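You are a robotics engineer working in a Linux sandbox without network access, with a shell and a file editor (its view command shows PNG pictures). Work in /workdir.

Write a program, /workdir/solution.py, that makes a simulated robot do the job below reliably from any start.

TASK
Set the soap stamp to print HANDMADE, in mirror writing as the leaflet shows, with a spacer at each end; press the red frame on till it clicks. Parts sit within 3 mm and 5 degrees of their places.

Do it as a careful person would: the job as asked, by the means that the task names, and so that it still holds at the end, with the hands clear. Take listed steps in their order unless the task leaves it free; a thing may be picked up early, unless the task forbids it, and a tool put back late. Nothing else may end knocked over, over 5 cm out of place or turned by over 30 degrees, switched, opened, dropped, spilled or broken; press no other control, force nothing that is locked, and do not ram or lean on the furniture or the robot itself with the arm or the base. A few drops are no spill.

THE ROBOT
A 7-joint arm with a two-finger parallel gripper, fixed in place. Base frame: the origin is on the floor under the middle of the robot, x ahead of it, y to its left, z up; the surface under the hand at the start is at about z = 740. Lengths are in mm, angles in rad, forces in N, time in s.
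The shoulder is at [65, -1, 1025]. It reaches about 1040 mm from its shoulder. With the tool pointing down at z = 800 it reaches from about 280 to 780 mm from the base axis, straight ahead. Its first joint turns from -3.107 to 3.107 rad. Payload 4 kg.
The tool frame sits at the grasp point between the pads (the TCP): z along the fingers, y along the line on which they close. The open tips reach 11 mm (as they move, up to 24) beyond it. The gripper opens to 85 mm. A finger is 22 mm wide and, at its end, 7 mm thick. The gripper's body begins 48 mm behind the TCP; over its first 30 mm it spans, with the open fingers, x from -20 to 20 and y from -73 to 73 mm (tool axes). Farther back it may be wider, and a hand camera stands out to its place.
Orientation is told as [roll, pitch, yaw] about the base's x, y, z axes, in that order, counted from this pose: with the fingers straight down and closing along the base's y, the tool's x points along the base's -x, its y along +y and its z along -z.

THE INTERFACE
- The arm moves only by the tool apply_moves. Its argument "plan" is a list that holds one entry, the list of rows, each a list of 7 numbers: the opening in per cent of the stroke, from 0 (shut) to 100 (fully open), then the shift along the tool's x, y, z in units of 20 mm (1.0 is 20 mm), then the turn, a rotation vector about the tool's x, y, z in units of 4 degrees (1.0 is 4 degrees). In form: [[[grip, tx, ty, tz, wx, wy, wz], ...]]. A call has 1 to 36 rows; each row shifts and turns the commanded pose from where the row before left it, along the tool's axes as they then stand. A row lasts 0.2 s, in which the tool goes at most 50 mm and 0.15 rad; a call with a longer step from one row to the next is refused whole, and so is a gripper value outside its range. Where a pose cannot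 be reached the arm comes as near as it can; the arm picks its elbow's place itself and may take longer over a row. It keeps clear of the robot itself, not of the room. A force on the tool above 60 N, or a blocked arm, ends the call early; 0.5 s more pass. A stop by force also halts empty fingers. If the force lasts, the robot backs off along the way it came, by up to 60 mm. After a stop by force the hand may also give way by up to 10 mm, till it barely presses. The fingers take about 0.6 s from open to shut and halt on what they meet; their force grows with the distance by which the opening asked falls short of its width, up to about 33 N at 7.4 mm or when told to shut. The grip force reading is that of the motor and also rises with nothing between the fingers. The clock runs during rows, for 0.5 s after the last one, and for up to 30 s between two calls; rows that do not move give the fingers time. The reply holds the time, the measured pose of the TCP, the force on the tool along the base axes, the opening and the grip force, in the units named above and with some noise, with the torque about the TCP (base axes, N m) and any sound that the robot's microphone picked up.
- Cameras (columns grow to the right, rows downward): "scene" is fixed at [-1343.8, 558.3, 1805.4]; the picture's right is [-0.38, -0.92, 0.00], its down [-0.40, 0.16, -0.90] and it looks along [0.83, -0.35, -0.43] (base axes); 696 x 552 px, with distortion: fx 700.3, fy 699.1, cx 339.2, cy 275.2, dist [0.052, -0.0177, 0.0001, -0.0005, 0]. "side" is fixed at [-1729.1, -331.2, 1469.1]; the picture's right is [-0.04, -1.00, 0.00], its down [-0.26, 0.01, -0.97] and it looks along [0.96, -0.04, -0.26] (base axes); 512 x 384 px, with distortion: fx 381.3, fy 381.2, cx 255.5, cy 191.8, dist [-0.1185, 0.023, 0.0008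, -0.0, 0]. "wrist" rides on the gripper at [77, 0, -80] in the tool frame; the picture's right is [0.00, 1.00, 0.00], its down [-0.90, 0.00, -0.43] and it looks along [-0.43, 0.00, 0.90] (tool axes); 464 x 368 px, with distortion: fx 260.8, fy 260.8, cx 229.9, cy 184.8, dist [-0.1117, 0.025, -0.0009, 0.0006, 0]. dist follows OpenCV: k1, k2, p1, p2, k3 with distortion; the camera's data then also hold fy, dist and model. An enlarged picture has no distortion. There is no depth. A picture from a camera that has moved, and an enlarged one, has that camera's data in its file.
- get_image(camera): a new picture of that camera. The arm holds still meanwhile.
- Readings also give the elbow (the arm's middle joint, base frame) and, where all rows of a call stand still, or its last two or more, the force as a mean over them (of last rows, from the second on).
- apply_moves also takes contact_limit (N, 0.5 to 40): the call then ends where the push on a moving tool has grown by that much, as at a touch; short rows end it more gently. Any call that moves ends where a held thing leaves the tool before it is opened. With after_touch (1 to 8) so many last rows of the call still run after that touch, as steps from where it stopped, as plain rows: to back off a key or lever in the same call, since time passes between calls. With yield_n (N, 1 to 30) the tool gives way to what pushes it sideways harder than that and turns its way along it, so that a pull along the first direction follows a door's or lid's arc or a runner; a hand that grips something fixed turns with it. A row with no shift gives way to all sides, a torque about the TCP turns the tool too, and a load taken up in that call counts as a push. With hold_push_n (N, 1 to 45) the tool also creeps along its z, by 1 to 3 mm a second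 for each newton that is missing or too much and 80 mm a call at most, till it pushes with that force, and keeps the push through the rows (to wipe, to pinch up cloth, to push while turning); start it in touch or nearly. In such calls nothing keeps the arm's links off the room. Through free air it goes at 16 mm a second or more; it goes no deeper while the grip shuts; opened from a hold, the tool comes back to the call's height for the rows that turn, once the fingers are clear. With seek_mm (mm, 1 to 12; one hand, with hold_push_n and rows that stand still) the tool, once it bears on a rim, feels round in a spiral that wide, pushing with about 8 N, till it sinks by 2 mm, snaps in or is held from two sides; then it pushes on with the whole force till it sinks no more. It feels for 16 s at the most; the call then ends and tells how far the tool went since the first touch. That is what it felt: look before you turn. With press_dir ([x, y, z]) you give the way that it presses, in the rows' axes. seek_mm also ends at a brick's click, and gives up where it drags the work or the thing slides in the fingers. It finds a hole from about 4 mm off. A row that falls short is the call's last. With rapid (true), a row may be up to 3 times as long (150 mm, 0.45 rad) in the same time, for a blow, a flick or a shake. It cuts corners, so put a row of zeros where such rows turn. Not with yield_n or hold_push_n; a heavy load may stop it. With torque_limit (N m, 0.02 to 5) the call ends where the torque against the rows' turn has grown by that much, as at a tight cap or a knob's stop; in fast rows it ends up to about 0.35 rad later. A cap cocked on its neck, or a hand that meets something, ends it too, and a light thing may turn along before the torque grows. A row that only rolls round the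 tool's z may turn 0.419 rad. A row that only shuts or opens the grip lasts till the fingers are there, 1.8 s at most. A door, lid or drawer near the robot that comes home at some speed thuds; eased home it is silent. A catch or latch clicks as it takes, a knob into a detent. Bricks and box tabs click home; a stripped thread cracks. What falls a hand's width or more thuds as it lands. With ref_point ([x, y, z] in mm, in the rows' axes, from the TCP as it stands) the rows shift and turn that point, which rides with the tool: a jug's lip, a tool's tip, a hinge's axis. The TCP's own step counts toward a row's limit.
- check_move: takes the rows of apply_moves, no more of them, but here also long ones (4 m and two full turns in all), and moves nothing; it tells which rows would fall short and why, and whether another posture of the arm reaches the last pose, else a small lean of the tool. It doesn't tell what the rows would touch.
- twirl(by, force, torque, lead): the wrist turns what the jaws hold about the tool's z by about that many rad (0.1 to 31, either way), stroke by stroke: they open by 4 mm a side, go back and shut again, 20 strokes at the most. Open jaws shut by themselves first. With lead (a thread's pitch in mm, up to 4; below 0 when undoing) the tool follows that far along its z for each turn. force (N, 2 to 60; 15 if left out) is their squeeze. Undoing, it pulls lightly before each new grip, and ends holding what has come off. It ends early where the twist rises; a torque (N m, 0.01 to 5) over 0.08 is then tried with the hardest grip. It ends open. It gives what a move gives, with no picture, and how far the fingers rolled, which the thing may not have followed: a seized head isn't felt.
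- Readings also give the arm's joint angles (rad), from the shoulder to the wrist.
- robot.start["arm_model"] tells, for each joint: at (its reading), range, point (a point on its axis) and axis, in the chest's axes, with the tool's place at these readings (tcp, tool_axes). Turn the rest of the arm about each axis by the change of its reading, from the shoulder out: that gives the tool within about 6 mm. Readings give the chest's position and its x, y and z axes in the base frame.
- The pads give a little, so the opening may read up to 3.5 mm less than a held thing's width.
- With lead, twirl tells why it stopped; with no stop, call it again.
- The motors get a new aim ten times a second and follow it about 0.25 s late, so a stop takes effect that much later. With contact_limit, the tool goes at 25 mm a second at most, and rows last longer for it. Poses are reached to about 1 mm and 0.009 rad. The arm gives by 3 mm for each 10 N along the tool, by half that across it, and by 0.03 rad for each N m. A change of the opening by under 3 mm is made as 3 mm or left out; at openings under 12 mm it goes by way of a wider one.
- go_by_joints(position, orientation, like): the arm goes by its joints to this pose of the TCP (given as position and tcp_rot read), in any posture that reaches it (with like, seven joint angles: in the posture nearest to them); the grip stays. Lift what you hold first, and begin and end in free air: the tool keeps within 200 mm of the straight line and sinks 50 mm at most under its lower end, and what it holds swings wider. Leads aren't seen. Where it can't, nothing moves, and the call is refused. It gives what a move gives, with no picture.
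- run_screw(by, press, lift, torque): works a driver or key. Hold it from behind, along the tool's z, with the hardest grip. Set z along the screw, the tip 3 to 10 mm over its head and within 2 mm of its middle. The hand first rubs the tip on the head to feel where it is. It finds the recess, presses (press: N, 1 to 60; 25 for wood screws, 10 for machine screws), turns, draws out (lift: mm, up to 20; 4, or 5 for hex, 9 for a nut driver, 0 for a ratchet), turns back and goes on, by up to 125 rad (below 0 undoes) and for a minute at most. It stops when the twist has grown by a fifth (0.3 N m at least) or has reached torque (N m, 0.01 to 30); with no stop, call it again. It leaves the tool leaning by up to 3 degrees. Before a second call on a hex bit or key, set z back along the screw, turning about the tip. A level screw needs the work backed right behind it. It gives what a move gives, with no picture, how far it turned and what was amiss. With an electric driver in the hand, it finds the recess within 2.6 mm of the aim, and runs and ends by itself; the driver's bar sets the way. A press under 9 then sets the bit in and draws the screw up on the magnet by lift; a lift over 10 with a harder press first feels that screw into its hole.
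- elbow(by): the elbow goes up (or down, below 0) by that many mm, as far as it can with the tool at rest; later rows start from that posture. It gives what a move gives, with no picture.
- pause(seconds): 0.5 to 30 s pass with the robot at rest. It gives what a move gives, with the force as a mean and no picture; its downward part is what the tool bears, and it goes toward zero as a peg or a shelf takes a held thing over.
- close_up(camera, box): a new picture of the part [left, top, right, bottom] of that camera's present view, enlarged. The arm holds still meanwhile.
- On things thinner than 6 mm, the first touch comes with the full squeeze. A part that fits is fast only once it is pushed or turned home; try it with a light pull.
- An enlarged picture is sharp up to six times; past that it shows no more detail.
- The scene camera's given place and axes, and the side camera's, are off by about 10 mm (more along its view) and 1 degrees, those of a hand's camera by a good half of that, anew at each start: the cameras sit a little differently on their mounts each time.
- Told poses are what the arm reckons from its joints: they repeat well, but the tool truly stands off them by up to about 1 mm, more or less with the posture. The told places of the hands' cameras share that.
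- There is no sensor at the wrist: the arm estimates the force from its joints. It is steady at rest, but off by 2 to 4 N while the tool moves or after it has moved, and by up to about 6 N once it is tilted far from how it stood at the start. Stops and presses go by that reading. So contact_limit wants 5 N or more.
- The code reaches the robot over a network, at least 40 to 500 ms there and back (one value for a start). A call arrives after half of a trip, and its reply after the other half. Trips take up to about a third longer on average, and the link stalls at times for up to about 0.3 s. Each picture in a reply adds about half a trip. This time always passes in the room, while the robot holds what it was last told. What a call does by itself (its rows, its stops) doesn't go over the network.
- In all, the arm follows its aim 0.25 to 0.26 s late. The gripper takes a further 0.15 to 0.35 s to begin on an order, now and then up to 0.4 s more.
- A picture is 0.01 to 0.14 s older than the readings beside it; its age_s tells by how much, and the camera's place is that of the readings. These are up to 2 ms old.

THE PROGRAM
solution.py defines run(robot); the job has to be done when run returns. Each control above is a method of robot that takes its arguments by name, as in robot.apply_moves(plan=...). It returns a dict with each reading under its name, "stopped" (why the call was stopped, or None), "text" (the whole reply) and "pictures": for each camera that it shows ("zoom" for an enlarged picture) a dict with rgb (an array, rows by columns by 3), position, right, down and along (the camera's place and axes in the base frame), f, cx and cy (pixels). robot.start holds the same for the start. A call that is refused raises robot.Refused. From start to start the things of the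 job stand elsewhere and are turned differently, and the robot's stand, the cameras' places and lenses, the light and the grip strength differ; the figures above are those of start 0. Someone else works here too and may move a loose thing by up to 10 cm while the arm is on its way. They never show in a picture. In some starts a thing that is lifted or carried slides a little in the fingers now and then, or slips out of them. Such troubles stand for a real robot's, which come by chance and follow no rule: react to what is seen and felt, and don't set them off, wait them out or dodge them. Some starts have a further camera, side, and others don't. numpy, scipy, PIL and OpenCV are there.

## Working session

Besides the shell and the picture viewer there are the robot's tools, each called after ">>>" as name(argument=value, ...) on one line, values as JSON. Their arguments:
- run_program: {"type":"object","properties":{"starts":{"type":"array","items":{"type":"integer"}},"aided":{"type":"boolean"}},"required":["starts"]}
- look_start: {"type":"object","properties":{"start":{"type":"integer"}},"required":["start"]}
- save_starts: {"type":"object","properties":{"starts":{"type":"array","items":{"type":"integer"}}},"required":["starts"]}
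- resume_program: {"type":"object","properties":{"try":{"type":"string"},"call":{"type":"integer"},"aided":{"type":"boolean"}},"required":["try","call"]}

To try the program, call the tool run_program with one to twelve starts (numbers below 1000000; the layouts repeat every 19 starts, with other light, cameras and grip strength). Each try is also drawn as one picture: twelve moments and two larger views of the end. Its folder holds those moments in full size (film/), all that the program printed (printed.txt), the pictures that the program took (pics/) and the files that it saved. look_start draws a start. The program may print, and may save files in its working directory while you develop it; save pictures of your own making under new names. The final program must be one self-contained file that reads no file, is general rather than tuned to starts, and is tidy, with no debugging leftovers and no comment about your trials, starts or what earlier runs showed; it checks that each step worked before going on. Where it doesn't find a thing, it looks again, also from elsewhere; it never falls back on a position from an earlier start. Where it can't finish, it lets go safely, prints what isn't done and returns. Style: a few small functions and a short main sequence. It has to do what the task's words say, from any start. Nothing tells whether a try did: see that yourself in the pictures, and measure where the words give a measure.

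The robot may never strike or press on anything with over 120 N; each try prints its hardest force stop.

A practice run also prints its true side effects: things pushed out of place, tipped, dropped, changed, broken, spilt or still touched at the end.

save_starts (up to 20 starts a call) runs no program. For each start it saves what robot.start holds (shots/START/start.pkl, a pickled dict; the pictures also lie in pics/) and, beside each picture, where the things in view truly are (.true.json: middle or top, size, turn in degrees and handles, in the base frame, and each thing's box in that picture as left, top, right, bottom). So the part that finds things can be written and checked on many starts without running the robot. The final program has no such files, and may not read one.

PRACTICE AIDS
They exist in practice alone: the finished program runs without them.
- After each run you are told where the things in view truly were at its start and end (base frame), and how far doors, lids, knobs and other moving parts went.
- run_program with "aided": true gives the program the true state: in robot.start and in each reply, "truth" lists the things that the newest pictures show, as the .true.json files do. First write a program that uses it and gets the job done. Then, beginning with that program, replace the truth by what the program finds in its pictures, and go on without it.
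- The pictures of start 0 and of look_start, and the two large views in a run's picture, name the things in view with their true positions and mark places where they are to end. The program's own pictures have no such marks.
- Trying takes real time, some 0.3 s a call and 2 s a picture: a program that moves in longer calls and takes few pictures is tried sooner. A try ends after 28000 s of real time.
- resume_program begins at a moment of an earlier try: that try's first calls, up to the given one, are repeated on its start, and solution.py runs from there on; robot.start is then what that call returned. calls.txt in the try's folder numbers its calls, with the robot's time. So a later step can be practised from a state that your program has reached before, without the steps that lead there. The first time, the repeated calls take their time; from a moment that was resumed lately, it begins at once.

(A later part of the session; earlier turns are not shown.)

```bash
cd /workdir; cat flip.py; cat runs/035_start0/dbg.txt | cut -c1-220 | tail -80; ls runs/035_start0 runs/035_start0/film
```

```text
def do_job(hand, bench):
    _S.update(hand=hand, bench=bench)
    hand.unwind()
    calibrate(hand, bench)
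    for k in range(3):
        pose = find_frame(hand, bench); bench.homes.setdefault("frame", pose)
        print("holes %.2f" % agreement(hand.look(middle(pose), 190), PEG_HOLES, pose, 2), six_of(pose).round())
        if k < 2:
            try: turn_over(hand, bench, pose)
            except Mishap as m: print(m); withdraw(hand, bench)
[55]   move 5  [227.2 505.6 816.7] miss [ 0.25 -0.19 -0.5  -0.07  0.29  0.05] F [-0.4, 0.4, -0.8] w 39.9 t 105.8 q [ 4 86 -4 50 62]
[55] > put_down  [315.14 293.8  765.2   62.98 168.62  -0.  ] real 125
[56]   move 11  [315.6 293.4 816. ] miss [-0.61  0.    0.35 -0.11  0.11  0.  ] F [-0.5, 2.1, 0.0] w 39.9 t 108.8 q [ -1 116   1  34  90]
[57]   move 11 7 [315.5 293.3 778.5] miss [-0.55 -0.14  0.7  -0.    0.11  0.  ] F [-1.0, 1.3, 1.1] w 39.9 t 111.7 q [ -1 117   1  27  89]
[58]   move 13 7 [315.6 294.  765.8] miss [-0.22  0.45 -0.6  -0.    0.29  0.  ] F [0.7, 0.0, 2.8] w 39.9 t 115.1 q [ -1 117   1  25  89]
[59]   move 4  [315.6 294.2 765.8] miss [-0.09  0.6  -2.1  -0.    0.29  0.  ] F [1.1, 0.2, 4.9] w 39.9 t 116.7 q [ -1 117   1  25  89]
[60]   move 3  [315.4 294.  765.8] miss [-0.07  0.32 -2.1   0.11  0.29  0.  ] F [1.8, 0.9, 0.3] w 48.0 t 118.9 q [ -1 117   1  25  89]
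[61]   move 5  [315.8 293.3 795.3] miss [-0.83  0.06  0.4   0.11  0.29  0.  ] F [0.1, 0.4, 0.9] w 48.0 t 120.7 q [ -2 116   1  30  89]
[62]   move 4  [392.1 227.4 855.7] miss [-0.21  0.31  0.26 -0.    0.17  0.  ] F [-1.0, 2.1, 0.4] w 48.0 t 122.2 q [ -4 111   2  42 103]
[63]   move 8  [392.4 227.3 855.8] miss [-0.44  0.43 -0.3  -0.07 -0.03 -0.03] F [0.1, 1.1, 0.7] w 48.0 t 124.6 q [-21  90 -24  74 140]
[64]   move 3  [391.6 227.2 785.3] miss [-0.5  -0.17  0.43 -0.15  0.02 -0.1 ] F [0.3, 0.5, 1.2] w 48.0 t 126.0 q [-19  90 -24  68 145]
[64] > take   [ 370.91  245.39  764.41  -45.36 -121.44  -22.12] [ 26.     0.    73.41   0.   128.     0.  ] 37.50 real 153
[65]   move 7 7 [379.4 238.6 772.8] miss [-0.02  0.46  0.28 -0.1  -0.09 -0.1 ] F [0.8, 2.3, 0.1] w 48.0 t 128.2 q [-20  92 -24  65 145]
[66]   move 13 7 [370.6 245.4 763.5] miss [-0.57 -0.19  0.75 -0.13 -0.09 -0.03] F [-0.6, 1.7, 1.7] w 48.0 t 131.6 q [-20  94 -25  62 145]
[67]   move 4  [370.9 245.5 763.7] miss [-0.51  0.08  0.5  -0.1  -0.15 -0.1 ] F [0.7, 2.1, 0.5] w 48.0 t 133.2 q [-20  94 -25  62 145]
[68]   move 3  [371.  245.4 763.7] miss [-0.6   0.07  0.39 -0.15  0.02 -0.1 ] F [0.7, 1.9, 0.5] w 39.9 t 135.4 q [-20  94 -25  62 145]
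[69]   move 3 12 [370.5 246.3 771.4] miss [-0.24  0.42  1.34 -0.15 -0.09 -0.1 ] F [1.8, 0.3, -2.1] w 39.9 t 136.8 q [-21  94 -25  63 145]
[70]   move 9  [370.9 245.3 863.4] miss [-0.59 -0.07  0.4  -0.15 -0.09 -0.1 ] F [-0.7, 1.3, -0.6] w 39.9 t 139.4 q [-22  95 -26  71 140]
[71]   move 5  [370.  245.1 944.1] miss [ 0.06 -0.81  0.58 -0.27 -0.09 -0.1 ] F [-0.7, 1.5, -1.4] w 39.9 t 141.2 q [-23  92 -28  80 135]
[72]   move 16  [367.5 248.7 926.9] miss [ 0.14  0.27 -0.24 -0.37  0.08 -0.12] F [1.0, 3.9, 1.8] w 39.9 t 145.1 q [  3 108  53  79  27]
[73]   move 3  [367.6 248.1 887. ] miss [-0.15 -0.12  0.14 -0.06  0.08  0.03] F [1.1, 5.2, 2.4] w 39.9 t 146.5 q [  3 108  54  76  23]
[74]   move 30 25 [257.  344.  765.7] miss [-0.79 -0.2  -0.8   0.11 -0.74 -0.05] F [1.7, 0.3, 4.3] w 39.9 t 156.2 q [-23 115  32  31  49]
[75]   move 3  [256.7 344.2 764.6] miss [-0.43 -0.25  0.3  -0.23 -0.11 -0.05] F [1.6, 1.3, 1.0] w 47.7 t 157.8 q [-23 116  32  30  49]
[76]   move 5  [256.7 344.1 796.6] miss [-0.49 -0.33  0.3  -0.29 -0.11 -0.05] F [0.3, 1.4, -0.1] w 47.7 t 159.6 q [-26 115  28  34  53]
[77]   move 9  [256.3 344.3 884.4] miss [ 0.09 -0.34 -0.7  -0.24 -0.1  -0.05] F [0.1, 0.5, -0.6] w 48.0 t 162.2 q [-33 109  20  48  59]
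[78]   move 7  [199.5 521.6 999.4] miss [0.28 0.03 0.3  0.11 0.06 0.07] F [1.0, 0.1, 0.9] w 85.2 t 164.3 q [-39  67  24  81  73]
[79] < best_spot v79 753.70 (156 40) = ([305.22 305.1  753.7    0.     0.   140.  ] 0.74)
[80]   move 5  [331.  467.1 999.7] miss [-1.09  0.11  0.   -0.    0.11  0.02] F [1.5, 1.3, 1.1] w 85.2 t 167.1 q [-36  68  21  81  75]
[81] < best_spot v81 753.70 (156 40) = ([309.68 303.76 753.7    0.     0.   140.  ] 0.98)
[83]   move 25  [309.8 303.2 851.1] miss [ 0.44  0.35 -1.4  -0.11 -0.    0.04] F [0.7, 1.1, 0.5] w 85.2 t 174.3 q [ 11 113  -8  41 -82]
[85]   move 24  [309.4 303.7 850.4] miss [ 0.18 -0.22 -0.7  -0.06  0.   -0.05] F [-0.2, 0.3, 2.2] w 85.2 t 180.3 q [-39 112  29  45  62]
[87]   move 10  [309.9 303.7 850.9] miss [-0.16 -0.16 -1.2  -0.   -0.11 -0.01] F [-0.5, 1.4, 1.4] w 85.2 t 183.5 q [-57 112  44  53 118]
[88] < triangulate (v82 v84 v86 v88)  <1287> = ([309.96 298.89 738.96  -0.09  -0.19 139.24] 0.97)
[88] TRI [82, 84, 86, 88] [309.94 298.86 749.96] tilt 0 score 0.97
[88] < find_frame   = [309.96 298.89 738.96   0.15  -0.07 -40.76]
[89] > turn_over   [309.96 298.89 738.96   0.15  -0.07 -40.76] real 236
[90]   move 10  [345.  305.6 950.5] miss [ 0.03 -0.15 -0.8   0.11 -0.11 -0.22] F [0.5, 1.5, -0.2] w 85.2 t 192.1 q [-46  99  22  63  74]
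[91] < free_place   120 = [313.89 292.24 739.7    0.     0.     0.  ]
[91] > pick   frame [309.96 298.89 738.96   0.15  -0.07 -40.76] real 239
[92]   move 4  [335.8 275.6 850. ] miss [ 0.19 -0.45 -0.53 -0.07  0.19 -0.37] F [0.7, 0.2, 2.3] w 51.3 t 194.1 q [-40 113  29  45  66]
[93] < settle (v93) frame [309.96 298.89 738.96   0.15  -0.07 -40.76] = ([309.88 298.63 738.96   0.15  -0.07 -40.81] 0.98)
[94]   move 3  [309.6 298.2 802.3] miss [-0.09 -0.33  0.16 -0.07  0.13 -0.02] F [-0.4, 0.7, 1.7] w 51.3 t 195.9 q [-34 116  34  37  56]
[95] < settle (v93 v95) frame [309.88 298.63 738.96   0.15  -0.07 -40.81] = ([309.61 298.93 739.15   0.15  -0.07 -40.76] 0.98)
[95] > take   [309.56 298.88 764.65  62.67 168.66   0.23] [   0.     0.    25.5   -0.  -180.    -0. ] 37.50 real 248
[96]   move 7 7 [310.1 298.3 778.7] miss [-0.64  0.01 -0.05 -0.07  0.24  0.15] F [-0.8, 1.6, 2.1] w 51.3 t 198.7 q [-31 116  37  33  54]
[97]   move 13 7 [309.6 298.3 764.2] miss [-0.41 -0.41  0.45 -0.01  0.24  0.03] F [-0.9, 0.6, 2.0] w 51.3 t 202.2 q [-29 117  39  31  53]
[98]   move 4  [310.1 298.5 764.5] miss [-0.66  0.07  0.15 -0.01  0.24  0.09] F [-0.4, -0.2, 1.9] w 51.3 t 203.7 q [-29 117  39  31  53]
[99]   move 3  [310.1 298.4 764.7] miss [-0.72 -0.01 -0.05 -0.07  0.19  0.03] F [-0.4, -0.3, 1.9] w 39.9 t 205.7 q [-29 117  39  31  53]
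[100]   move 3 12 [309.6 298.6 772.2] miss [-0.21 -0.18  0.45 -0.07  0.24  0.15] F [-0.2, 0.3, 1.0] w 39.9 t 207.0 q [-30 117  38  32  53]
[101]   move 5  [309.7 298.3 816.1] miss [-0.49 -0.34  0.1  -0.07  0.24  0.15] F [0.2, 0.8, 0.0] w 39.9 t 208.8 q [-36 115  33  39  58]
[101] > put_down  [313.89 292.24 765.2   63.   168.62  -0.  ] real 271
[102]   move 2  [313.9 292.1 815.7] miss [-0.1  -0.1   0.47 -0.23  0.11 -0.18] F [-1.0, 1.0, 1.6] w 39.9 t 210.0 q [-36 115  33  39  59]
[103]   move 11 7 [314.1 291.5 779.1] miss [-0.63 -0.41  0.1   0.29 -0.   -0.18] F [-0.2, 1.9, 1.6] w 39.9 t 212.9 q [-31 116  37  34  55]
[104]   move 13 7 [314.7 292.  764.8] miss [-0.77  0.35  0.4   0.29 -0.   -0.06] F [0.0, 0.7, 2.4] w 39.9 t 216.3 q [-30 117  39  32  54]
[105]   move 4  [314.9 292.4 764.5] miss [-0.65  0.78 -0.8   0.29  0.11 -0.18] F [0.3, 0.2, 4.3] w 39.9 t 217.8 q [-30 117  39  32  54]
[106]   move 3  [314.  292.1 763. ] miss [-0.17 -0.03  0.7   0.17 -0.   -0.06] F [0.2, 0.4, 4.1] w 48.0 t 219.4 q [-29 117  39  31  53]
[107]   move 5  [313.5 291.7 795.3] miss [-0.06 -0.66  0.4   0.17 -0.   -0.06] F [0.5, 0.0, -0.9] w 48.0 t 221.2 q [-33 116  35  36  56]
[108]   move 4  [391.  225.9 855.4] miss [-0.28  0.48  0.56  0.17 -0.   -0.06] F [-2.3, 1.4, 2.1] w 48.0 t 222.8 q [-41 110  30  47  77]
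[109]   move 8  [391.2 225.4 855.5] miss [-0.83  0.23 -0.32  0.05 -0.09 -0.04] F [0.1, 0.8, -0.7] w 48.0 t 225.2 q [-58  90   6  70 112]
[110]   move 3  [390.3 225.9 785. ] miss [-0.6   0.02  0.78  0.05 -0.09 -0.04] F [0.5, 0.6, 1.4] w 48.0 t 226.6 q [-54  90  10  64 115]
[110] > take   [ 369.65  243.81  764.41  -45.37 -121.43  -22.13] [ 26.     0.    73.41   0.   128.     0.  ] 37.50 real 288
[111]   move 7 7 [378.4 236.9 773.1] miss [ 0.06  0.52 -0.13  0.05 -0.09 -0.04] F [0.0, 0.5, 0.5] w 48.0 t 228.8 q [-54  92  10  61 114]
[112]   move 13 7 [370.  244.6 764.1] miss [-0.09  0.83  0.39  0.05 -0.09 -0.04] F [-0.2, -1.4, 2.3] w 48.0 t 232.1 q [-53  93  11  59 114]
[113]   move 4  [369.8 244.8 764. ] miss [ 0.01  0.85  0.67  0.05 -0.09 -0.04] F [0.6, 0.9, 1.7] w 48.0 t 233.7 q [-53  93  11  59 114]
[114]   move 3  [369.8 244.7 764. ] miss [-0.03  0.77  0.62  0.05 -0.09 -0.04] F [0.6, 0.9, 1.8] w 0.0 t 235.7 q [-53  93  11  59 114]
[115]   move 3  [369.8 244.7 764. ] miss [-0.03  0.77  0.62  0.05 -0.09 -0.04] F [0.6, 0.9, 1.8] w 47.7 t 237.6 q [-53  93  11  59 114]
[116]   move 5  [388.8 227.4 783.4] miss [-0.56  0.17  0.43  0.05 -0.09 -0.04] F [-0.3, 0.6, -2.5] w 47.7 t 239.4 q [-54  90  10  64 114]
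[116] MISHAP take the fingers missed a part [388.8 227.4 783.4]
[117]   move 10  [388.8 227.9 883. ] miss [-0.35  0.49  0.69  0.04 -0.19 -0.03] F [1.0, 1.4, -2.2] w 47.7 t 242.2 q [-59  90   4  71 111]
[118]   move 11  [200.5 521.7 998.3] miss [-0.66  0.38  1.4   0.11  0.    0.18] F [-1.2, -0.3, 1.1] w 85.2 t 245.9 q [-46  67  28  83  70]
[119] < best_spot v119 753.70 (156 40) = ([234.52 302.91 753.7    0.     0.   136.  ] 0.98)
[121]   move 26  [234.7 302.9 848.3] miss [ 0.16 -0.09  1.4  -0.   -0.17 -0.06] F [-1.1, 1.0, 1.1] w 85.2 t 253.3 q [  3 121  -2  36 -87]
[123]   move 24  [234.6 303.3 848.5] miss [ 0.13  0.38  1.2  -0.11 -0.    0.14] F [-0.2, 1.1, 2.3] w 85.2 t 260.0 q [-46 120  34  43  56]
[125]   move 10  [234.5 303.  849. ] miss [-0.05  0.09  0.7  -0.29  0.11  0.07] F [-0.6, 1.3, 1.4] w 85.2 t 263.2 q [-66 119  49  52 110]
[126] < triangulate (v120 v122 v124 v126)  <1287> = ([237.13 296.31 738.93  -0.06  -0.17 136.52] 0.98)
[126] TRI [120, 122, 124, 126] [237.11 296.29 749.93] tilt 0 score 0.98
[126] < find_frame   = [237.13 296.31 738.93   0.13  -0.05 -43.48]
[128]   move 4  [233.9 302.9 883.4] miss [ 0.49  0.37  0.3  -0.24 -0.02  0.17] F [0.7, 0.0, -0.1] w 85.2 t 271.8 q [-70 117  44  57 114]
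[129]   move 2  [233.8 302.9 883.1] miss [ 0.42  0.32  0.6  -0.21  0.1   0.15] F [0.7, 0.0, 0.0] w 85.2 t 273.0 q [-70 117  44  57 114]
[129] END real 341
runs/035_start0:
calls.txt
dbg.txt
film
film.png
pics
printed.txt
rec.pkl
solution.py

runs/035_start0/film:
00_0s.png
01_18s.png
02_42s.png
03_55s.png
04_76s.png
05_99s.png
06_119s.png
07_141s.png
08_174s.png
09_194s.png
10_232s.png
11_273s.png
```

View /workdir/runs/035_start0/film.png

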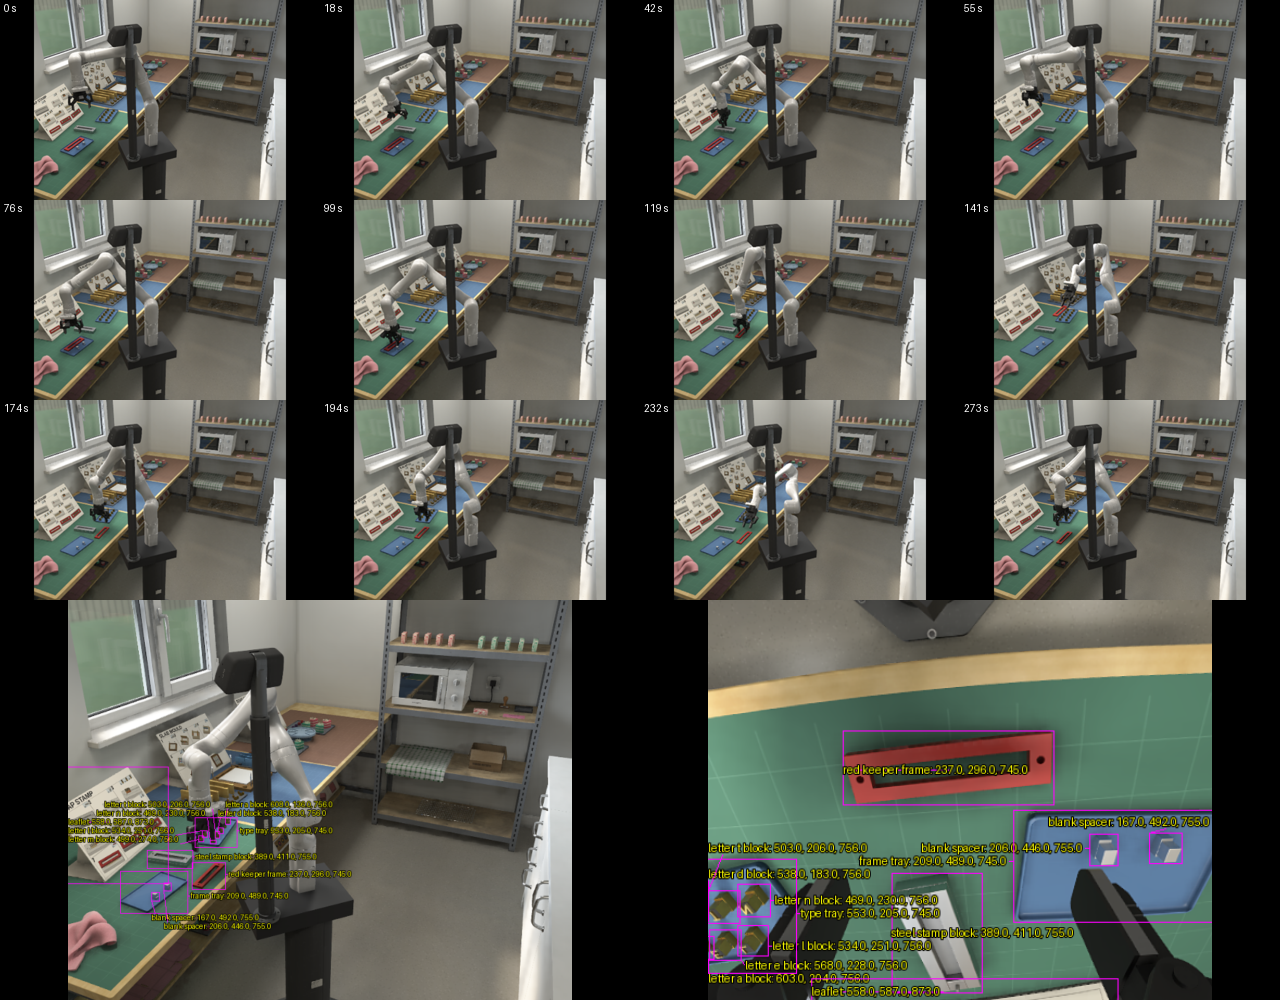

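```bash
cd /workdir; cat runs/035_start0/printed.txt; cat src/e_hand.py; cat src/f_look.py
```

```text
holes 0.09 [228. 505. 744.  -0.   0. -50.]
holes 0.87 [310. 299. 739.   0.  -0. -41.]
the fingers missed a part
holes 0.91 [237. 296. 739.   0.  -0. -43.]
# ---------------------------------------------------------------- the hand

class Hand:
    """The arm with its gripper and camera."""

    REACH, WRIST = 722, 309.5  # shoulder to wrist at most, wrist to grasp point

    def __init__(self, robot):
        self.robot, self.reading = robot, robot.start
        joints = robot.start["arm_model"]["point"]
        self.shoulder = np.add(robot.start["chest position"], (*joints[0][:2], joints[1][2]))
        self.aim, self.opening, self.mount = self.pose, 85.0, NOMINAL_MOUNT
        self.held = self.origin = None  # the held part in the tool's axes, and the tool where it took it
        self.snapped = False

    @property
    def pose(self):
        pose = shift(*self.reading["position"])
        pose[:3, :3] = Rotation.from_euler("xyz", self.reading["tcp_rot"]).as_matrix()
        return pose @ FLIP

    @property
    def twisted(self):
        """Whether shoulder or wrist has flipped over, or the elbow has swung out."""
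        _, shoulder, swing, _, _, wrist, _ = self.reading["joint angles"]
        return shoulder < -0.2 or wrist < 0 or abs(swing) > 1.5

    def bearing(self, pose):
        x, y = pose[:2, 3] - self.shoulder[:2]
        return np.degrees(np.arctan2(y, x))

    def stretch(self, pose):
        """From the shoulder to the wrist with the tool at this pose."""
        return np.linalg.norm(carry(pose, (0, 0, -self.WRIST)) - self.shoulder)

    def within_reach(self, goal):
        """The goal, leant about the fingertips as little as the arm's length demands."""
        sideways = abs(np.sin(np.radians(yaw_of(goal @ FLIP) - self.bearing(goal)))) > 0.5
        leans = (turn(x=angle) if sideways else turn(y=angle) for angle in sorted(span(20, 0.5), key=abs))
        poses = (goal @ shift(z=20) @ lean @ shift(z=-20) for lean in leans)
        return next((pose for pose in poses if self.stretch(pose) < self.REACH), goal)

    def path_to(self, goal, step):
        """Poses along the straight line to goal, turning the way round that the last joint allows."""
        yaws = np.array([yaw_of(pose @ FLIP) for pose in (self.aim, goal)])
        bearings = np.array([self.bearing(pose) for pose in (self.aim, goal)])
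        now = np.degrees(self.reading["joint angles"][-1]) - 180
        now += wrap(yaws[0] - bearings[0] - now)
        then = now + wrap(yaws[1] - bearings[1] - now)
        then += 360 if then < -368 else -360 if then > 8 else 0
        a, b = (np.r_[pose[:3, 3], six_of(turn(z=-yaw) @ pose @ FLIP)[3:5], yaw]
                for pose, yaw in zip((self.aim, goal), bearings + (now, then)))
        count = int(np.ceil(max(np.linalg.norm(b[:3] - a[:3]) / step, abs(b - a)[3:].sum() / 8, 1)))
        return [shift(*p[:3]) @ turn(z=p[5]) @ turn(*p[3:5]) @ FLIP for p in np.linspace(a, b, count + 1)[1:]]

    def call(self, control, **arguments):
        try:
            self.reading = control(**arguments)
        except self.robot.Refused as refusal:
            raise Mishap(f"a move was refused: {refusal}") from None

    def send(self, poses, **options):
        """One call that moves the tool through the poses."""
        steps = [six_of(inv(a) @ b) / (20, 20, 20, 4, 4, 4) for a, b in zip([self.aim] + poses, poses)]
        rows = [[self.opening / 0.85, *map(float, step)] for step in steps]
        self.call(self.robot.apply_moves, plan=[rows], **options)
        before, self.aim = self.aim, poses[-1]
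        heard = self.reading["text"].partition("heard:")[2]
        self.snapped |= "snap" in heard or "click" in heard
        if self.reading["stopped"]:
            nearest = min([before] + poses, key=lambda pose: np.linalg.norm(six_of(inv(pose) @ self.pose)))
            miss = six_of(inv(nearest) @ self.pose)
            on_line = "row's line" in self.reading["stopped"] and abs(miss[3:]).max() < 1
            self.aim = nearest @ shift(*miss[:3]) if on_line else self.pose
        if self.held is not None and self.reading["width"] < 5:
            self.held = None
            raise Mishap("a part slipped out of the fingers")

    def go(self, goal, step=None, touch=None):
        """Moves in a straight line, with touch only till it feels that force.  Tells whether it got there."""
        path = self.path_to(goal, step or (40 if self.held is None else 25)) + [goal]
        for first in range(0, len(path), 36):
            self.send(path[first:first + 36], **({"contact_limit": touch} if touch else {}))
            miss = six_of(inv(self.aim) @ self.pose)
            if self.reading["stopped"] or (not touch and abs(miss).max() > 4):
                self.aim = self.aim if self.reading["stopped"] else self.pose
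                return False
        if not touch:
            self.aim = self.aim @ nudge(miss * (0.3, 0.3, 0.3, 0.15, 0.15, 0.15))
        return True

    def land(self, goal, press):
        """Feels its way to a goal and pushes on by press mm.  Tells whether nothing stopped it well short."""
        way = goal[:3, 3] - self.aim[:3, 3]
        way /= np.linalg.norm(way)
        if self.go(shift(*-14 * way) @ goal, step=4, touch=7):
            self.go(goal, step=1.2, touch=7)
        if (goal[:3, 3] - self.pose[:3, 3]) @ way > 6.5:
            return False
        self.send([shift(*(press - back) * way) @ goal for back in (3, 1.5, 0, 0)])
        return True

    def travel(self, goal):
        """Goes to a pose in free air."""
        if not self.go(self.within_reach(goal)):
            raise Mishap("the hand did not get where it should")

    def rise_to(self, height):
        for _ in range(2):
            if height < self.aim[2, 3] or self.go(self.within_reach(shift(z=height - self.aim[2, 3]) @ self.aim), 12):
                return

    def unwind(self):
        """Draws the hand up and in, and takes up a posture with the elbow on top and all joints far from their ends."""
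        bearing = min(self.bearing(self.aim), 60)  # farther round, the elbow comes near the robot's mast
        for radius in (380, 330, 280):
            position = carry(shift(*self.shoulder) @ turn(z=bearing), (radius, 0, 50))
            self.go(shift(*position - self.aim[:3, 3]) @ self.aim)
            with suppress(Mishap):
                self.call(self.robot.go_by_joints, position=position.tolist(),
                          orientation=np.radians([0, 0, bearing - 90]).tolist(),
                          like=np.radians([bearing, 10, 0, 90, 0, 80, 90]).tolist())
                self.aim = self.pose
                if not self.twisted:
                    return

    def grip(self, held, least):
        """Shuts the fingers on a part that is at least that wide."""
        opening, self.opening = self.opening, 0
        self.send([self.aim] * 3)
        if self.reading["width"] < least:
            self.let_go(opening)
            raise Mishap("the fingers missed a part")
        self.held, self.origin = held, self.pose

    def let_go(self, opening=None):
        """Opens the fingers and draws them back."""
        self.held, self.opening = None, opening or self.reading["width"] + 7.5
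        self.send([self.aim] * 3)
        self.go(self.within_reach(self.aim @ shift(z=-32)), step=8)

    def look(self, point=None, size=None):
        """A view of everything, or one enlarged to show size mm around a point."""
        frame = self.robot.start["pictures"]["wrist"]
        whole = np.array(frame["rgb"].shape[1::-1])
        middle, half = whole / 2, whole / 2
        if point is not None:
            local = carry(inv(self.pose @ self.mount), point)
            ray = local[:2] / max(local[2], 1)
            half = half * np.clip(size * frame["f"] / max(local[2], 1) / whole[1], 1 / 6, 1)
            middle = np.clip(ray * frame["f"] + (frame["cx"], frame["cy"]), half, whole - half)
        corners = [int(round(c)) for c in (*(middle - half), *(middle + half))]
        picture = self.robot.close_up(camera="wrist", box=corners)["pictures"]["zoom"]
        axes = np.transpose([picture["right"], picture["down"], picture["along"]])
        tool = self.pose
        tool[:3, :3] = Rotation.from_matrix(axes @ NOMINAL_MOUNT[:3, :3].T).as_matrix()
        return View(picture, tool, self.reading["width"], self.mount)

    def look_from(self, station, point=None, size=None):
        self.go(self.within_reach(station))
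        return self.look(point, size)


# ---------------------------------------------------------------- looking for the parts

OVERHEAD = shift(32, 0, 160) @ FLIP  # shows all that lies within a hand's length
BLOCK_ATTITUDES = [turn(z=yaw) @ turn(y=tilt) @ turn(z=spin) @ shift(z=-11)
                   for yaw, tilt in product(range(0, 360, 12), range(0, 181, 15))
                   for spin in range(0, 180, 15 if tilt % 180 else 180)]
FRAME_ATTITUDES = [turn(z=yaw) @ turn(y=pitch) @ turn(x=roll) @ shift(z=-5)
                   for yaw, pitch, roll in product(span(8, 2), span(20, 4), span(72, 12))]
SEARCHES = {  # attitudes, size of the view, reach and step of the search, least score
    "block": (BLOCK_ATTITUDES, 60, 9, 1.2, 0.62),
    "frame": (FRAME_ATTITUDES, 200, 15, 2.5, 0.82),
}


class Bench:
    """What is known of the things on the table."""

    def __init__(self):
        self.stamp = shift(400, 400, 740 + STAMP_HEIGHT)
        self.count = 0  # blocks that stand in the row
        self.pictures = []  # the stamp's edges from above, for each count so far
        self.loose = []  # (name, pose) of the other blocks; one that lies badly is just a "block"
        self.homes = {}  # where each part was first seen
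        self.trouble = None  # where the hand was at the last mishap, till that is cleared up
        self.misses = 0  # grips that failed in a row

    @property
    def table(self):
        return self.stamp[2, 3] - STAMP_HEIGHT

    @property
    def full(self):
        """Whether the row is set and checked, with no block left lying badly."""
        return len(self.pictures) > len(ROW) and all(name != "block" for name, _ in self.loose)

    def solids(self, near=None):
        row = [box(11.9, 15, -SLOT_DEPTH, 22 - SLOT_DEPTH) + (along, 0, 0) for along in PLACES[:self.count]]
        solids = [(self.stamp, STAMP_BOXES + row)] + [(pose, BODY) for _, pose in self.loose]
        return [solid for solid in solids if near is None or apart(solid[0], near) < 160]

    def note(self, name, pose):
        if name and all(np.linalg.norm(middle(pose) - middle(other)) > 8 for _, other in self.loose):
            self.loose.append((name, pose))
            self.homes.setdefault(name, pose)


def middle(block):
    return carry(block, (0, 0, 11))


def above(hand, point, height, yaw=-90):
    """A level pose over a point, turned by yaw from the way that the arm reaches out."""
    return shift(*point[:2], height) @ turn(z=hand.bearing(shift(*point)) + yaw)


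def facing(hand, name, pose):
    """A part that looks the same both ways round is taken as it reads from the robot's side."""
    if name in SYMMETRIC and abs(wrap(yaw_of(pose) - hand.bearing(pose) + 100)) > 90:
        return pose @ turn(z=180)
    return pose


def sweep(hand, bench, near):
    """Wide views of the table from one place after another, beginning near a pose."""
    rings = [(540, 260, range(0, 91, 15)), (440, 230, range(0, 106, 21)), (600, 290, range(8, 110, 17))]
    for radius, height, bearings in rings:
        for bearing in sorted(bearings, key=lambda b: abs(b - hand.bearing(near))):
            station = shift(*hand.shoulder[:2], bench.table + height) @ turn(z=bearing) @ shift(x=radius)
            hand.opening = 85
            yield hand.look_from(station @ turn(z=-90) @ FLIP)


def locate(hand, bench, name, first, place):
    """The pose of a block or the frame that lies anyhow where a close view shows a place, or None."""
    attitudes, size, reach, step, least = SEARCHES[name]
    stations = [above(hand, place[:3, 3], bench.table + 110, yaw) @ FLIP for yaw in (-270, -90, -20)]
    views = [first] + [hand.look_from(station, place[:3, 3], size) for station in stations]
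    solids = [] if name == "frame" else bench.solids(place)  # a falling frame may have shifted the stamp
    pose, score = triangulate(views, SHAPES[name], [place @ a for a in attitudes], reach, step, solids)
    return pose if score > least else None


def identify(hand, bench, first, place):
    """Notes the block at a place, by its name if it stands upright off the stamp."""
    pose = locate(hand, bench, "block", first, place)
    if pose is None:
        return
    upright = tilt_of(pose) < 6 and pose[2, 3] < bench.table + 7
    name, flat = read_block(hand.look(middle(pose), 50), shift(*pose[:3, 3]), 2) if upright else (None, None)
    bench.note(name or "block", flat if name else pose)


def survey(hand, bench, view, around=None):
    """Notes the blocks that stand upright below a wide view, or else all that lie anyhow around a place."""
    view.erase(bench.solids())
    strays = []
    for _ in range(25):
        place, score = best_spot(view, bench.table + (20 if around is None else 13), (13, 13), 10)
        if score < (0.68 if around is None else 0.5):
            break
        view.erase([(place, [box(20, 20, -12, 4)])])
        below = apart(place, shift(*view.eye)) < 0.65 * (view.eye[2] - bench.table)
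        if around is None and below and view.shows(carry(place, rectangle(26, 26, 0))).all():
            bench.note(*read_block(hand.look(place[:3, 3], 70), place @ shift(z=TRAY_FLOOR - 20), 9))
        elif around is not None and apart(place, around) < 100:
            strays.append((hand.look(place[:3, 3], 70), place))
    for close, place in strays:
        identify(hand, bench, close, place)


def find_block(hand, bench, name):
    """Takes a block of this name off the list, or else one that lies badly; searches the table if need be."""
    near = bench.homes.get(name, bench.stamp)
    views = ((view, thorough) for thorough in (False, True) for view in sweep(hand, bench, near))
    while not (choices := [(known != "block", apart(pose, bench.stamp), i)
                           for i, (known, pose) in enumerate(bench.loose) if known in (name, "block")]):
        view, thorough = next(views, (None, None))
        if view is None:
            raise Stuck(f"no loose {name} was found")
        survey(hand, bench, view, hand.pose if thorough else None)
    known, pose = bench.loose.pop(min(choices)[2])
    return known, facing(hand, known, pose)


def find_stamp(hand, bench):
    for view in sweep(hand, bench, bench.stamp):
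        place, score = best_spot(view, bench.stamp[2, 3], (160, 52), 5)
        if score > 0.6 and view.shows(carry(place, rectangle(160, 52, 0))).all():
            pose, score = settle([hand.look(place[:3, 3], 200)], "stamp", place, 6, 4, (3, 3, 0, 0, 0, 3))
            if score > 0.3:
                return facing(hand, "stamp", pose)
    raise Stuck("the stamp was not found")


def find_frame(hand, bench):
    for view in sweep(hand, bench, bench.homes.get("frame", bench.stamp)):
        view.erase(bench.solids())
        place, score = best_spot(view, bench.table + 14, (156, 40), 5, red=True)
        if score > 0.4 and view.shows(carry(place, rectangle(156, 40, 0))).all():
            pose = locate(hand, bench, "frame", hand.look(place[:3, 3], 200), place)
            if pose is not None:
                return facing(hand, "frame", pose)
    raise Stuck("the frame was not found")


def feel_height(hand, bench):
    """Touches the stamp's top, whose height pictures tell less well.  Tells whether it was where they showed it."""
    tool, hand.opening = bench.stamp @ shift(z=TIP) @ FLIP, 26
    hand.travel(shift(z=25) @ tool)
    landed = hand.land(tool, 6)
    error = hand.pose[2, 3] - tool[2, 3]
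    bench.stamp, hand.mount = shift(z=error) @ bench.stamp, shift(z=-error) @ hand.mount
    hand.rise_to(tool[2, 3] + 100)
    return landed and abs(error) < 5


def calibrate(hand, bench):
    """Finds the stamp, and from views of it all round, where the camera truly sits on the hand."""
    stations = [(-60, 190, -70, 0), (-60, 70, 0, 0), (-90, 130, 0, 20), (-90, 130, 0, -20), (-150, 70, 0, 0),
                (-240, 70, 0, 0), (-240, 190, -70, 0), (-270, 150, 70, 0), (-90, 150, 70, 0)]
    shape = SHAPES["stamp"]
    for _ in range(4):
        stamp, views = find_stamp(hand, bench), []
        for yaw, height, aside, pitch in stations:
            station = above(hand, stamp[:3, 3], stamp[2, 3], yaw) @ turn(y=pitch) @ shift(aside, 0, height) @ FLIP
            views.append(hand.look_from(station, stamp[:3, 3], 200))
        guesses = [rank([view], shape, [stamp @ turn(z=t) for t in span(4, 2)], grid(48, 2), 2)[0][0] for view in views]
        stamp = refine(views, shape, stamp, (20, 20, 2, 0, 0, 10), (8, 4, 2, 1, 0.8), (8, 8, 8, 2, 2, 2), guesses)
        if min(agreement(view, shape, stamp) for view in views) > 0.5:
            hand.mount, bench.stamp = views[0].mount, stamp
            if feel_height(hand, bench):
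                return
    raise Stuck("the camera could not be calibrated on the stamp")


def measure_stamp(hand, bench, lookouts, boxes=()):
    """Measures the stamp anew, past the boxes of a held part, and searches for it if it has been moved."""
    focus, size = ((-35, 0, 0), 130) if boxes else ((0, 0, 0), 210)
    for _ in range(5):
        before, views = bench.stamp, []
        for lookout in lookouts:
            views.append(hand.look_from(before @ lookout, carry(before, focus), size))
            views[-1].screens += [(hand.pose @ hand.held, [limits + [[-2], [2]]]) for limits in boxes]
        pose, score = settle(views, "stamp", before, 3, 2, (2, 2, 0, 0, 0, 1))
        if score < 0.6 and boxes:
            raise Mishap("the stamp has been moved")
        if score < 0.6:
            pose = find_stamp(hand, bench)
        bench.stamp = pose @ turn(z=180 * (abs(wrap(yaw_of(pose) - yaw_of(before))) > 90))
        if score >= 0.6 and apart(pose, before) < 2:
            return views[0]
    raise Stuck("the stamp could not be measured")


def seated(hand, bench, index):
    """Whether the right block is seen standing the right way round at this place of the row."""
    place, face = bench.stamp @ shift(PLACES[index], 0, -SLOT_DEPTH), FACES[ROW[index]]
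    view = hand.look(carry(place, (0, 0, 22)), 45)
    poses = [place @ turn(z=t) for t in (-2, 0, 2)]
    least = 0.48 if ROW[index] == "spacer" else 0.62  # a grey spacer hardly stands out against the steel
    return rank([view], face, poses, grid((2.7, 0.9, 0), 0.3) @ place[:3, :3].T)[0][1] > least


def count_row(hand, bench):
    """How many blocks still stand in the row.  Its end is checked, and all of it once it is full."""
    if bench.count == len(ROW):
        return next((k for k in range(bench.count) if not seated(hand, bench, k)), bench.count)
    return next((k + 1 for k in reversed(range(bench.count)) if seated(hand, bench, k)), 0)


def find_strays(hand, bench, view):
    """Notes blocks where the stamp's edges differ from when the row was last this long.  Tells if there are any."""
    points, colours, _ = view.plan(bench.stamp @ shift(z=6), 100, 0.5)
    points, edges = points[120:-120], np.hypot(*np.gradient(colours.mean(2)))[120:-120]
    if len(bench.pictures) == bench.count:
        bench.pictures.append(edges)
    pair = edges, bench.pictures[bench.count]
    novelty = np.maximum(*(a - 1.5 * cv2.dilate(b, np.ones((5, 5))) for a, b in (pair, pair[::-1])))
    change, places = cv2.GaussianBlur(np.float32(novelty > 0.012), (0, 0), 14), []
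    while change.max() > 0.08 and len(places) < 3:
        row, column = np.unravel_index(change.argmax(), change.shape)
        places.append(shift(*points[row, column]))
        cv2.circle(change, (int(column), int(row)), 44, 0, -1)
    known = len(bench.loose)
    for close, place in [(hand.look_from(view.tool, place[:3, 3], 70), place) for place in places]:
        identify(hand, bench, close, place)
    return len(bench.loose) > known


def review(hand, bench):
    """Checks the row, and notes any block that lies on the stamp without being part of it."""
    hand.opening, bench.loose = 85, [(name, pose) for name, pose in bench.loose if name != "block"]
    view = measure_stamp(hand, bench, [OVERHEAD])
    standing = count_row(hand, bench)
    if not find_strays(hand, bench, view) and standing < bench.count:
        bench.count, bench.pictures = standing, bench.pictures[:standing + 1]
        find_strays(hand, bench, view)
```

```bash
cd /workdir; grep -n "move 30\|STOP\|stopped\|MISHAP" runs/035_start*/dbg.txt | cut -c1-220; cat sm.sh; cat build.sh; cat soak.sh; cat soak.py; tail -15 solution.py
```

```text
runs/035_start0/dbg.txt:73:[74]   move 30 25 [257.  344.  765.7] miss [-0.79 -0.2  -0.8   0.11 -0.74 -0.05] F [1.7, 0.3, 4.3] w 39.9 t 156.2 q [-23 115  32  31  49]
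runs/035_start0/dbg.txt:119:[116] MISHAP take the fingers missed a part [388.8 227.4 783.4]
runs/035_start2/dbg.txt:71:[72]   move 30 25 [333.1 363.9 765.7] miss [-0.37  0.38 -1.2  -0.11 -0.57  0.03] F [0.6, -0.5, 2.8] w 39.9 t 160.8 q [-18 104  22  36  60]
runs/035_start2/dbg.txt:105:[104]   move 13 7 [385.  306.1 767.4] miss [-0.43  0.47 -2.6  -0.    0.   -0.15] F [2.5, 0.0, 1.6] w 39.9 t 229.9 q [-24 106  29  36  64] EXTRA ['stopped in row 13: the force on the tool chang
runs/035_start2/dbg.txt:122:[120]   move 30 25 [331.3 362.  765.2] miss [-0.51 -0.23 -0.7  -0.06 -0.57 -0.26] F [2.6, 0.5, 2.7] w 39.9 t 272.6 q [-38 104  44  43  42]
#!/bin/sh
# short summary of a run folder
for d in "$@"; do echo "== $d"; grep -a "${G:-MOUNT\|FELT\|HELD\|SEAT\|EXTRA\|MISHAP\|TRI\|LOOSE\|Traceback\|Error\|NOTE\|END\|> stand_up\|> lay_flat}" runs/$d/dbg.txt | sed "s/miss \[[^]]*\]//; s/ q \[.*EXTRA/ EXTRA/; s/  */ /g" | cut -c1-${W:-150}; done
#!/bin/sh
cd /workdir
if [ "$1" = final ]; then cat src/[a-y]_*.py > solution.py; else cat src/[a-z]_*.py > solution.py; fi
python3 -m py_compile solution.py && wc -l solution.py
#!/bin/sh
# soak.sh P PF SEED N KINDS
cd /workdir; ./build.sh
sed "s/%P%/$1/; s/%PF%/$2/; s/%SEED%/$3/; s/%N%/$4/; s/%ONLY%/${ONLY:-None}/; s/%STOP%/${STOP:-99}/; s/%KINDS%/${5:-['lift','carry','carry','end','end','over','over','down']}/" soak.py >> solution.py
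python3 -m py_compile solution.py


# ================= PRACTICE DROPS =================
_SOAK = dict(p=%P%, pf=%PF%, seed=%SEED%, left=%N%, plan=None, calls=0)
_pick0 = pick
def pick(hand, bench, name, pose):
    if "rng" not in _SOAK: _SOAK["rng"] = np.random.default_rng(int(abs(bench.stamp[0, 3]) // 5) * 1000 + _SOAK["seed"])
    g = _SOAK["rng"]; _SOAK["plan"] = None
    if name == "frame": want = g.random() < _SOAK["pf"]; _SOAK["pf"] *= 0.7
    else: want = g.random() < _SOAK["p"] and _SOAK["left"] > 0 and (%ONLY% in (None, name))
    if want: _SOAK.update(plan=g.choice(%KINDS%), calls=0, name=name)
    _pick0(hand, bench, name, pose)
def _apply(self, plan, **o):
    hand, g, kind = _S.get("hand"), _SOAK.get("rng"), _SOAK["plan"]
    if hand is None or hand.held is None or kind is None: return self._r.apply_moves(plan=plan, **o)
    _SOAK["calls"] += 1; rows = plan[0]; n = _SOAK["calls"]; k = None
    import inspect; stack = [f.function for f in inspect.stack(0)]
    if kind == "lift" and n == 2: k = int(g.integers(len(rows) // 2, len(rows)))
    if kind == "carry" and n == 3: k = int(g.integers(0, len(rows)))
    if kind == "end" and n == 3: k = max(0, len(rows) - int(g.integers(1, 4)))
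    if kind == "over" and "lower_onto" in stack and "travel" in stack: k = int(g.integers(0, len(rows)))
    if kind == "down" and "lower_onto" in stack and "land" in stack: k = int(g.integers(0, len(rows)))
    if k is None: return self._r.apply_moves(plan=plan, **o)
    _SOAK["plan"] = None; _SOAK["left"] -= 1; w = (hand.reading["width"] + 4) / 0.85
    rows = [[r[0] if i < k - 1 else w, *r[1:]] for i, r in enumerate(rows[:k + 2])]
    self._r.apply_moves(plan=[rows + [[w, 0, 0, 0, 0, 0, 0]]])
    r = dict(self._r.apply_moves(plan=[[[0, 0, 0, 0, 0, 0, 0]] * 2])); r["stopped"] = "the held thing left the tool"; r["width"] = 0.0; _N[0] += 1
    note("NOTE DROP", _SOAK["name"], kind, r["position"])
    return r
_Spy.apply_moves = _apply

class _Enough(BaseException): pass
_review0, _tidy0 = review, tidy_up
def review(hand, bench):
    _review0(hand, bench)
    if bench.count >= %STOP%: note("NOTE enough"); raise Stuck("practice stop")
def tidy_up(hand, bench):
    _SOAK["n"] = _SOAK.get("n", 0) + 1
    if _SOAK["n"] > %N% + 6: note("NOTE too many"); raise Stuck("practice cap")
    _tidy0(hand, bench)
    finally:
        if "bench" in _S: _REC.append(("pictures", 0, _S["bench"].pictures))
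        note("END real %.0f" % (_tm.time() - _T0)); _pk.dump(_REC, open("rec.pkl", "wb"))


def do_job(hand, bench):
    _S.update(hand=hand, bench=bench)
    hand.unwind()
    calibrate(hand, bench)
    for k in range(3):
        pose = find_frame(hand, bench); bench.homes.setdefault("frame", pose)
        print("holes %.2f" % agreement(hand.look(middle(pose), 190), PEG_HOLES, pose, 2), six_of(pose).round())
        if k < 2:
            try: turn_over(hand, bench, pose)
            except Mishap as m: print(m); withdraw(hand, bench)
```

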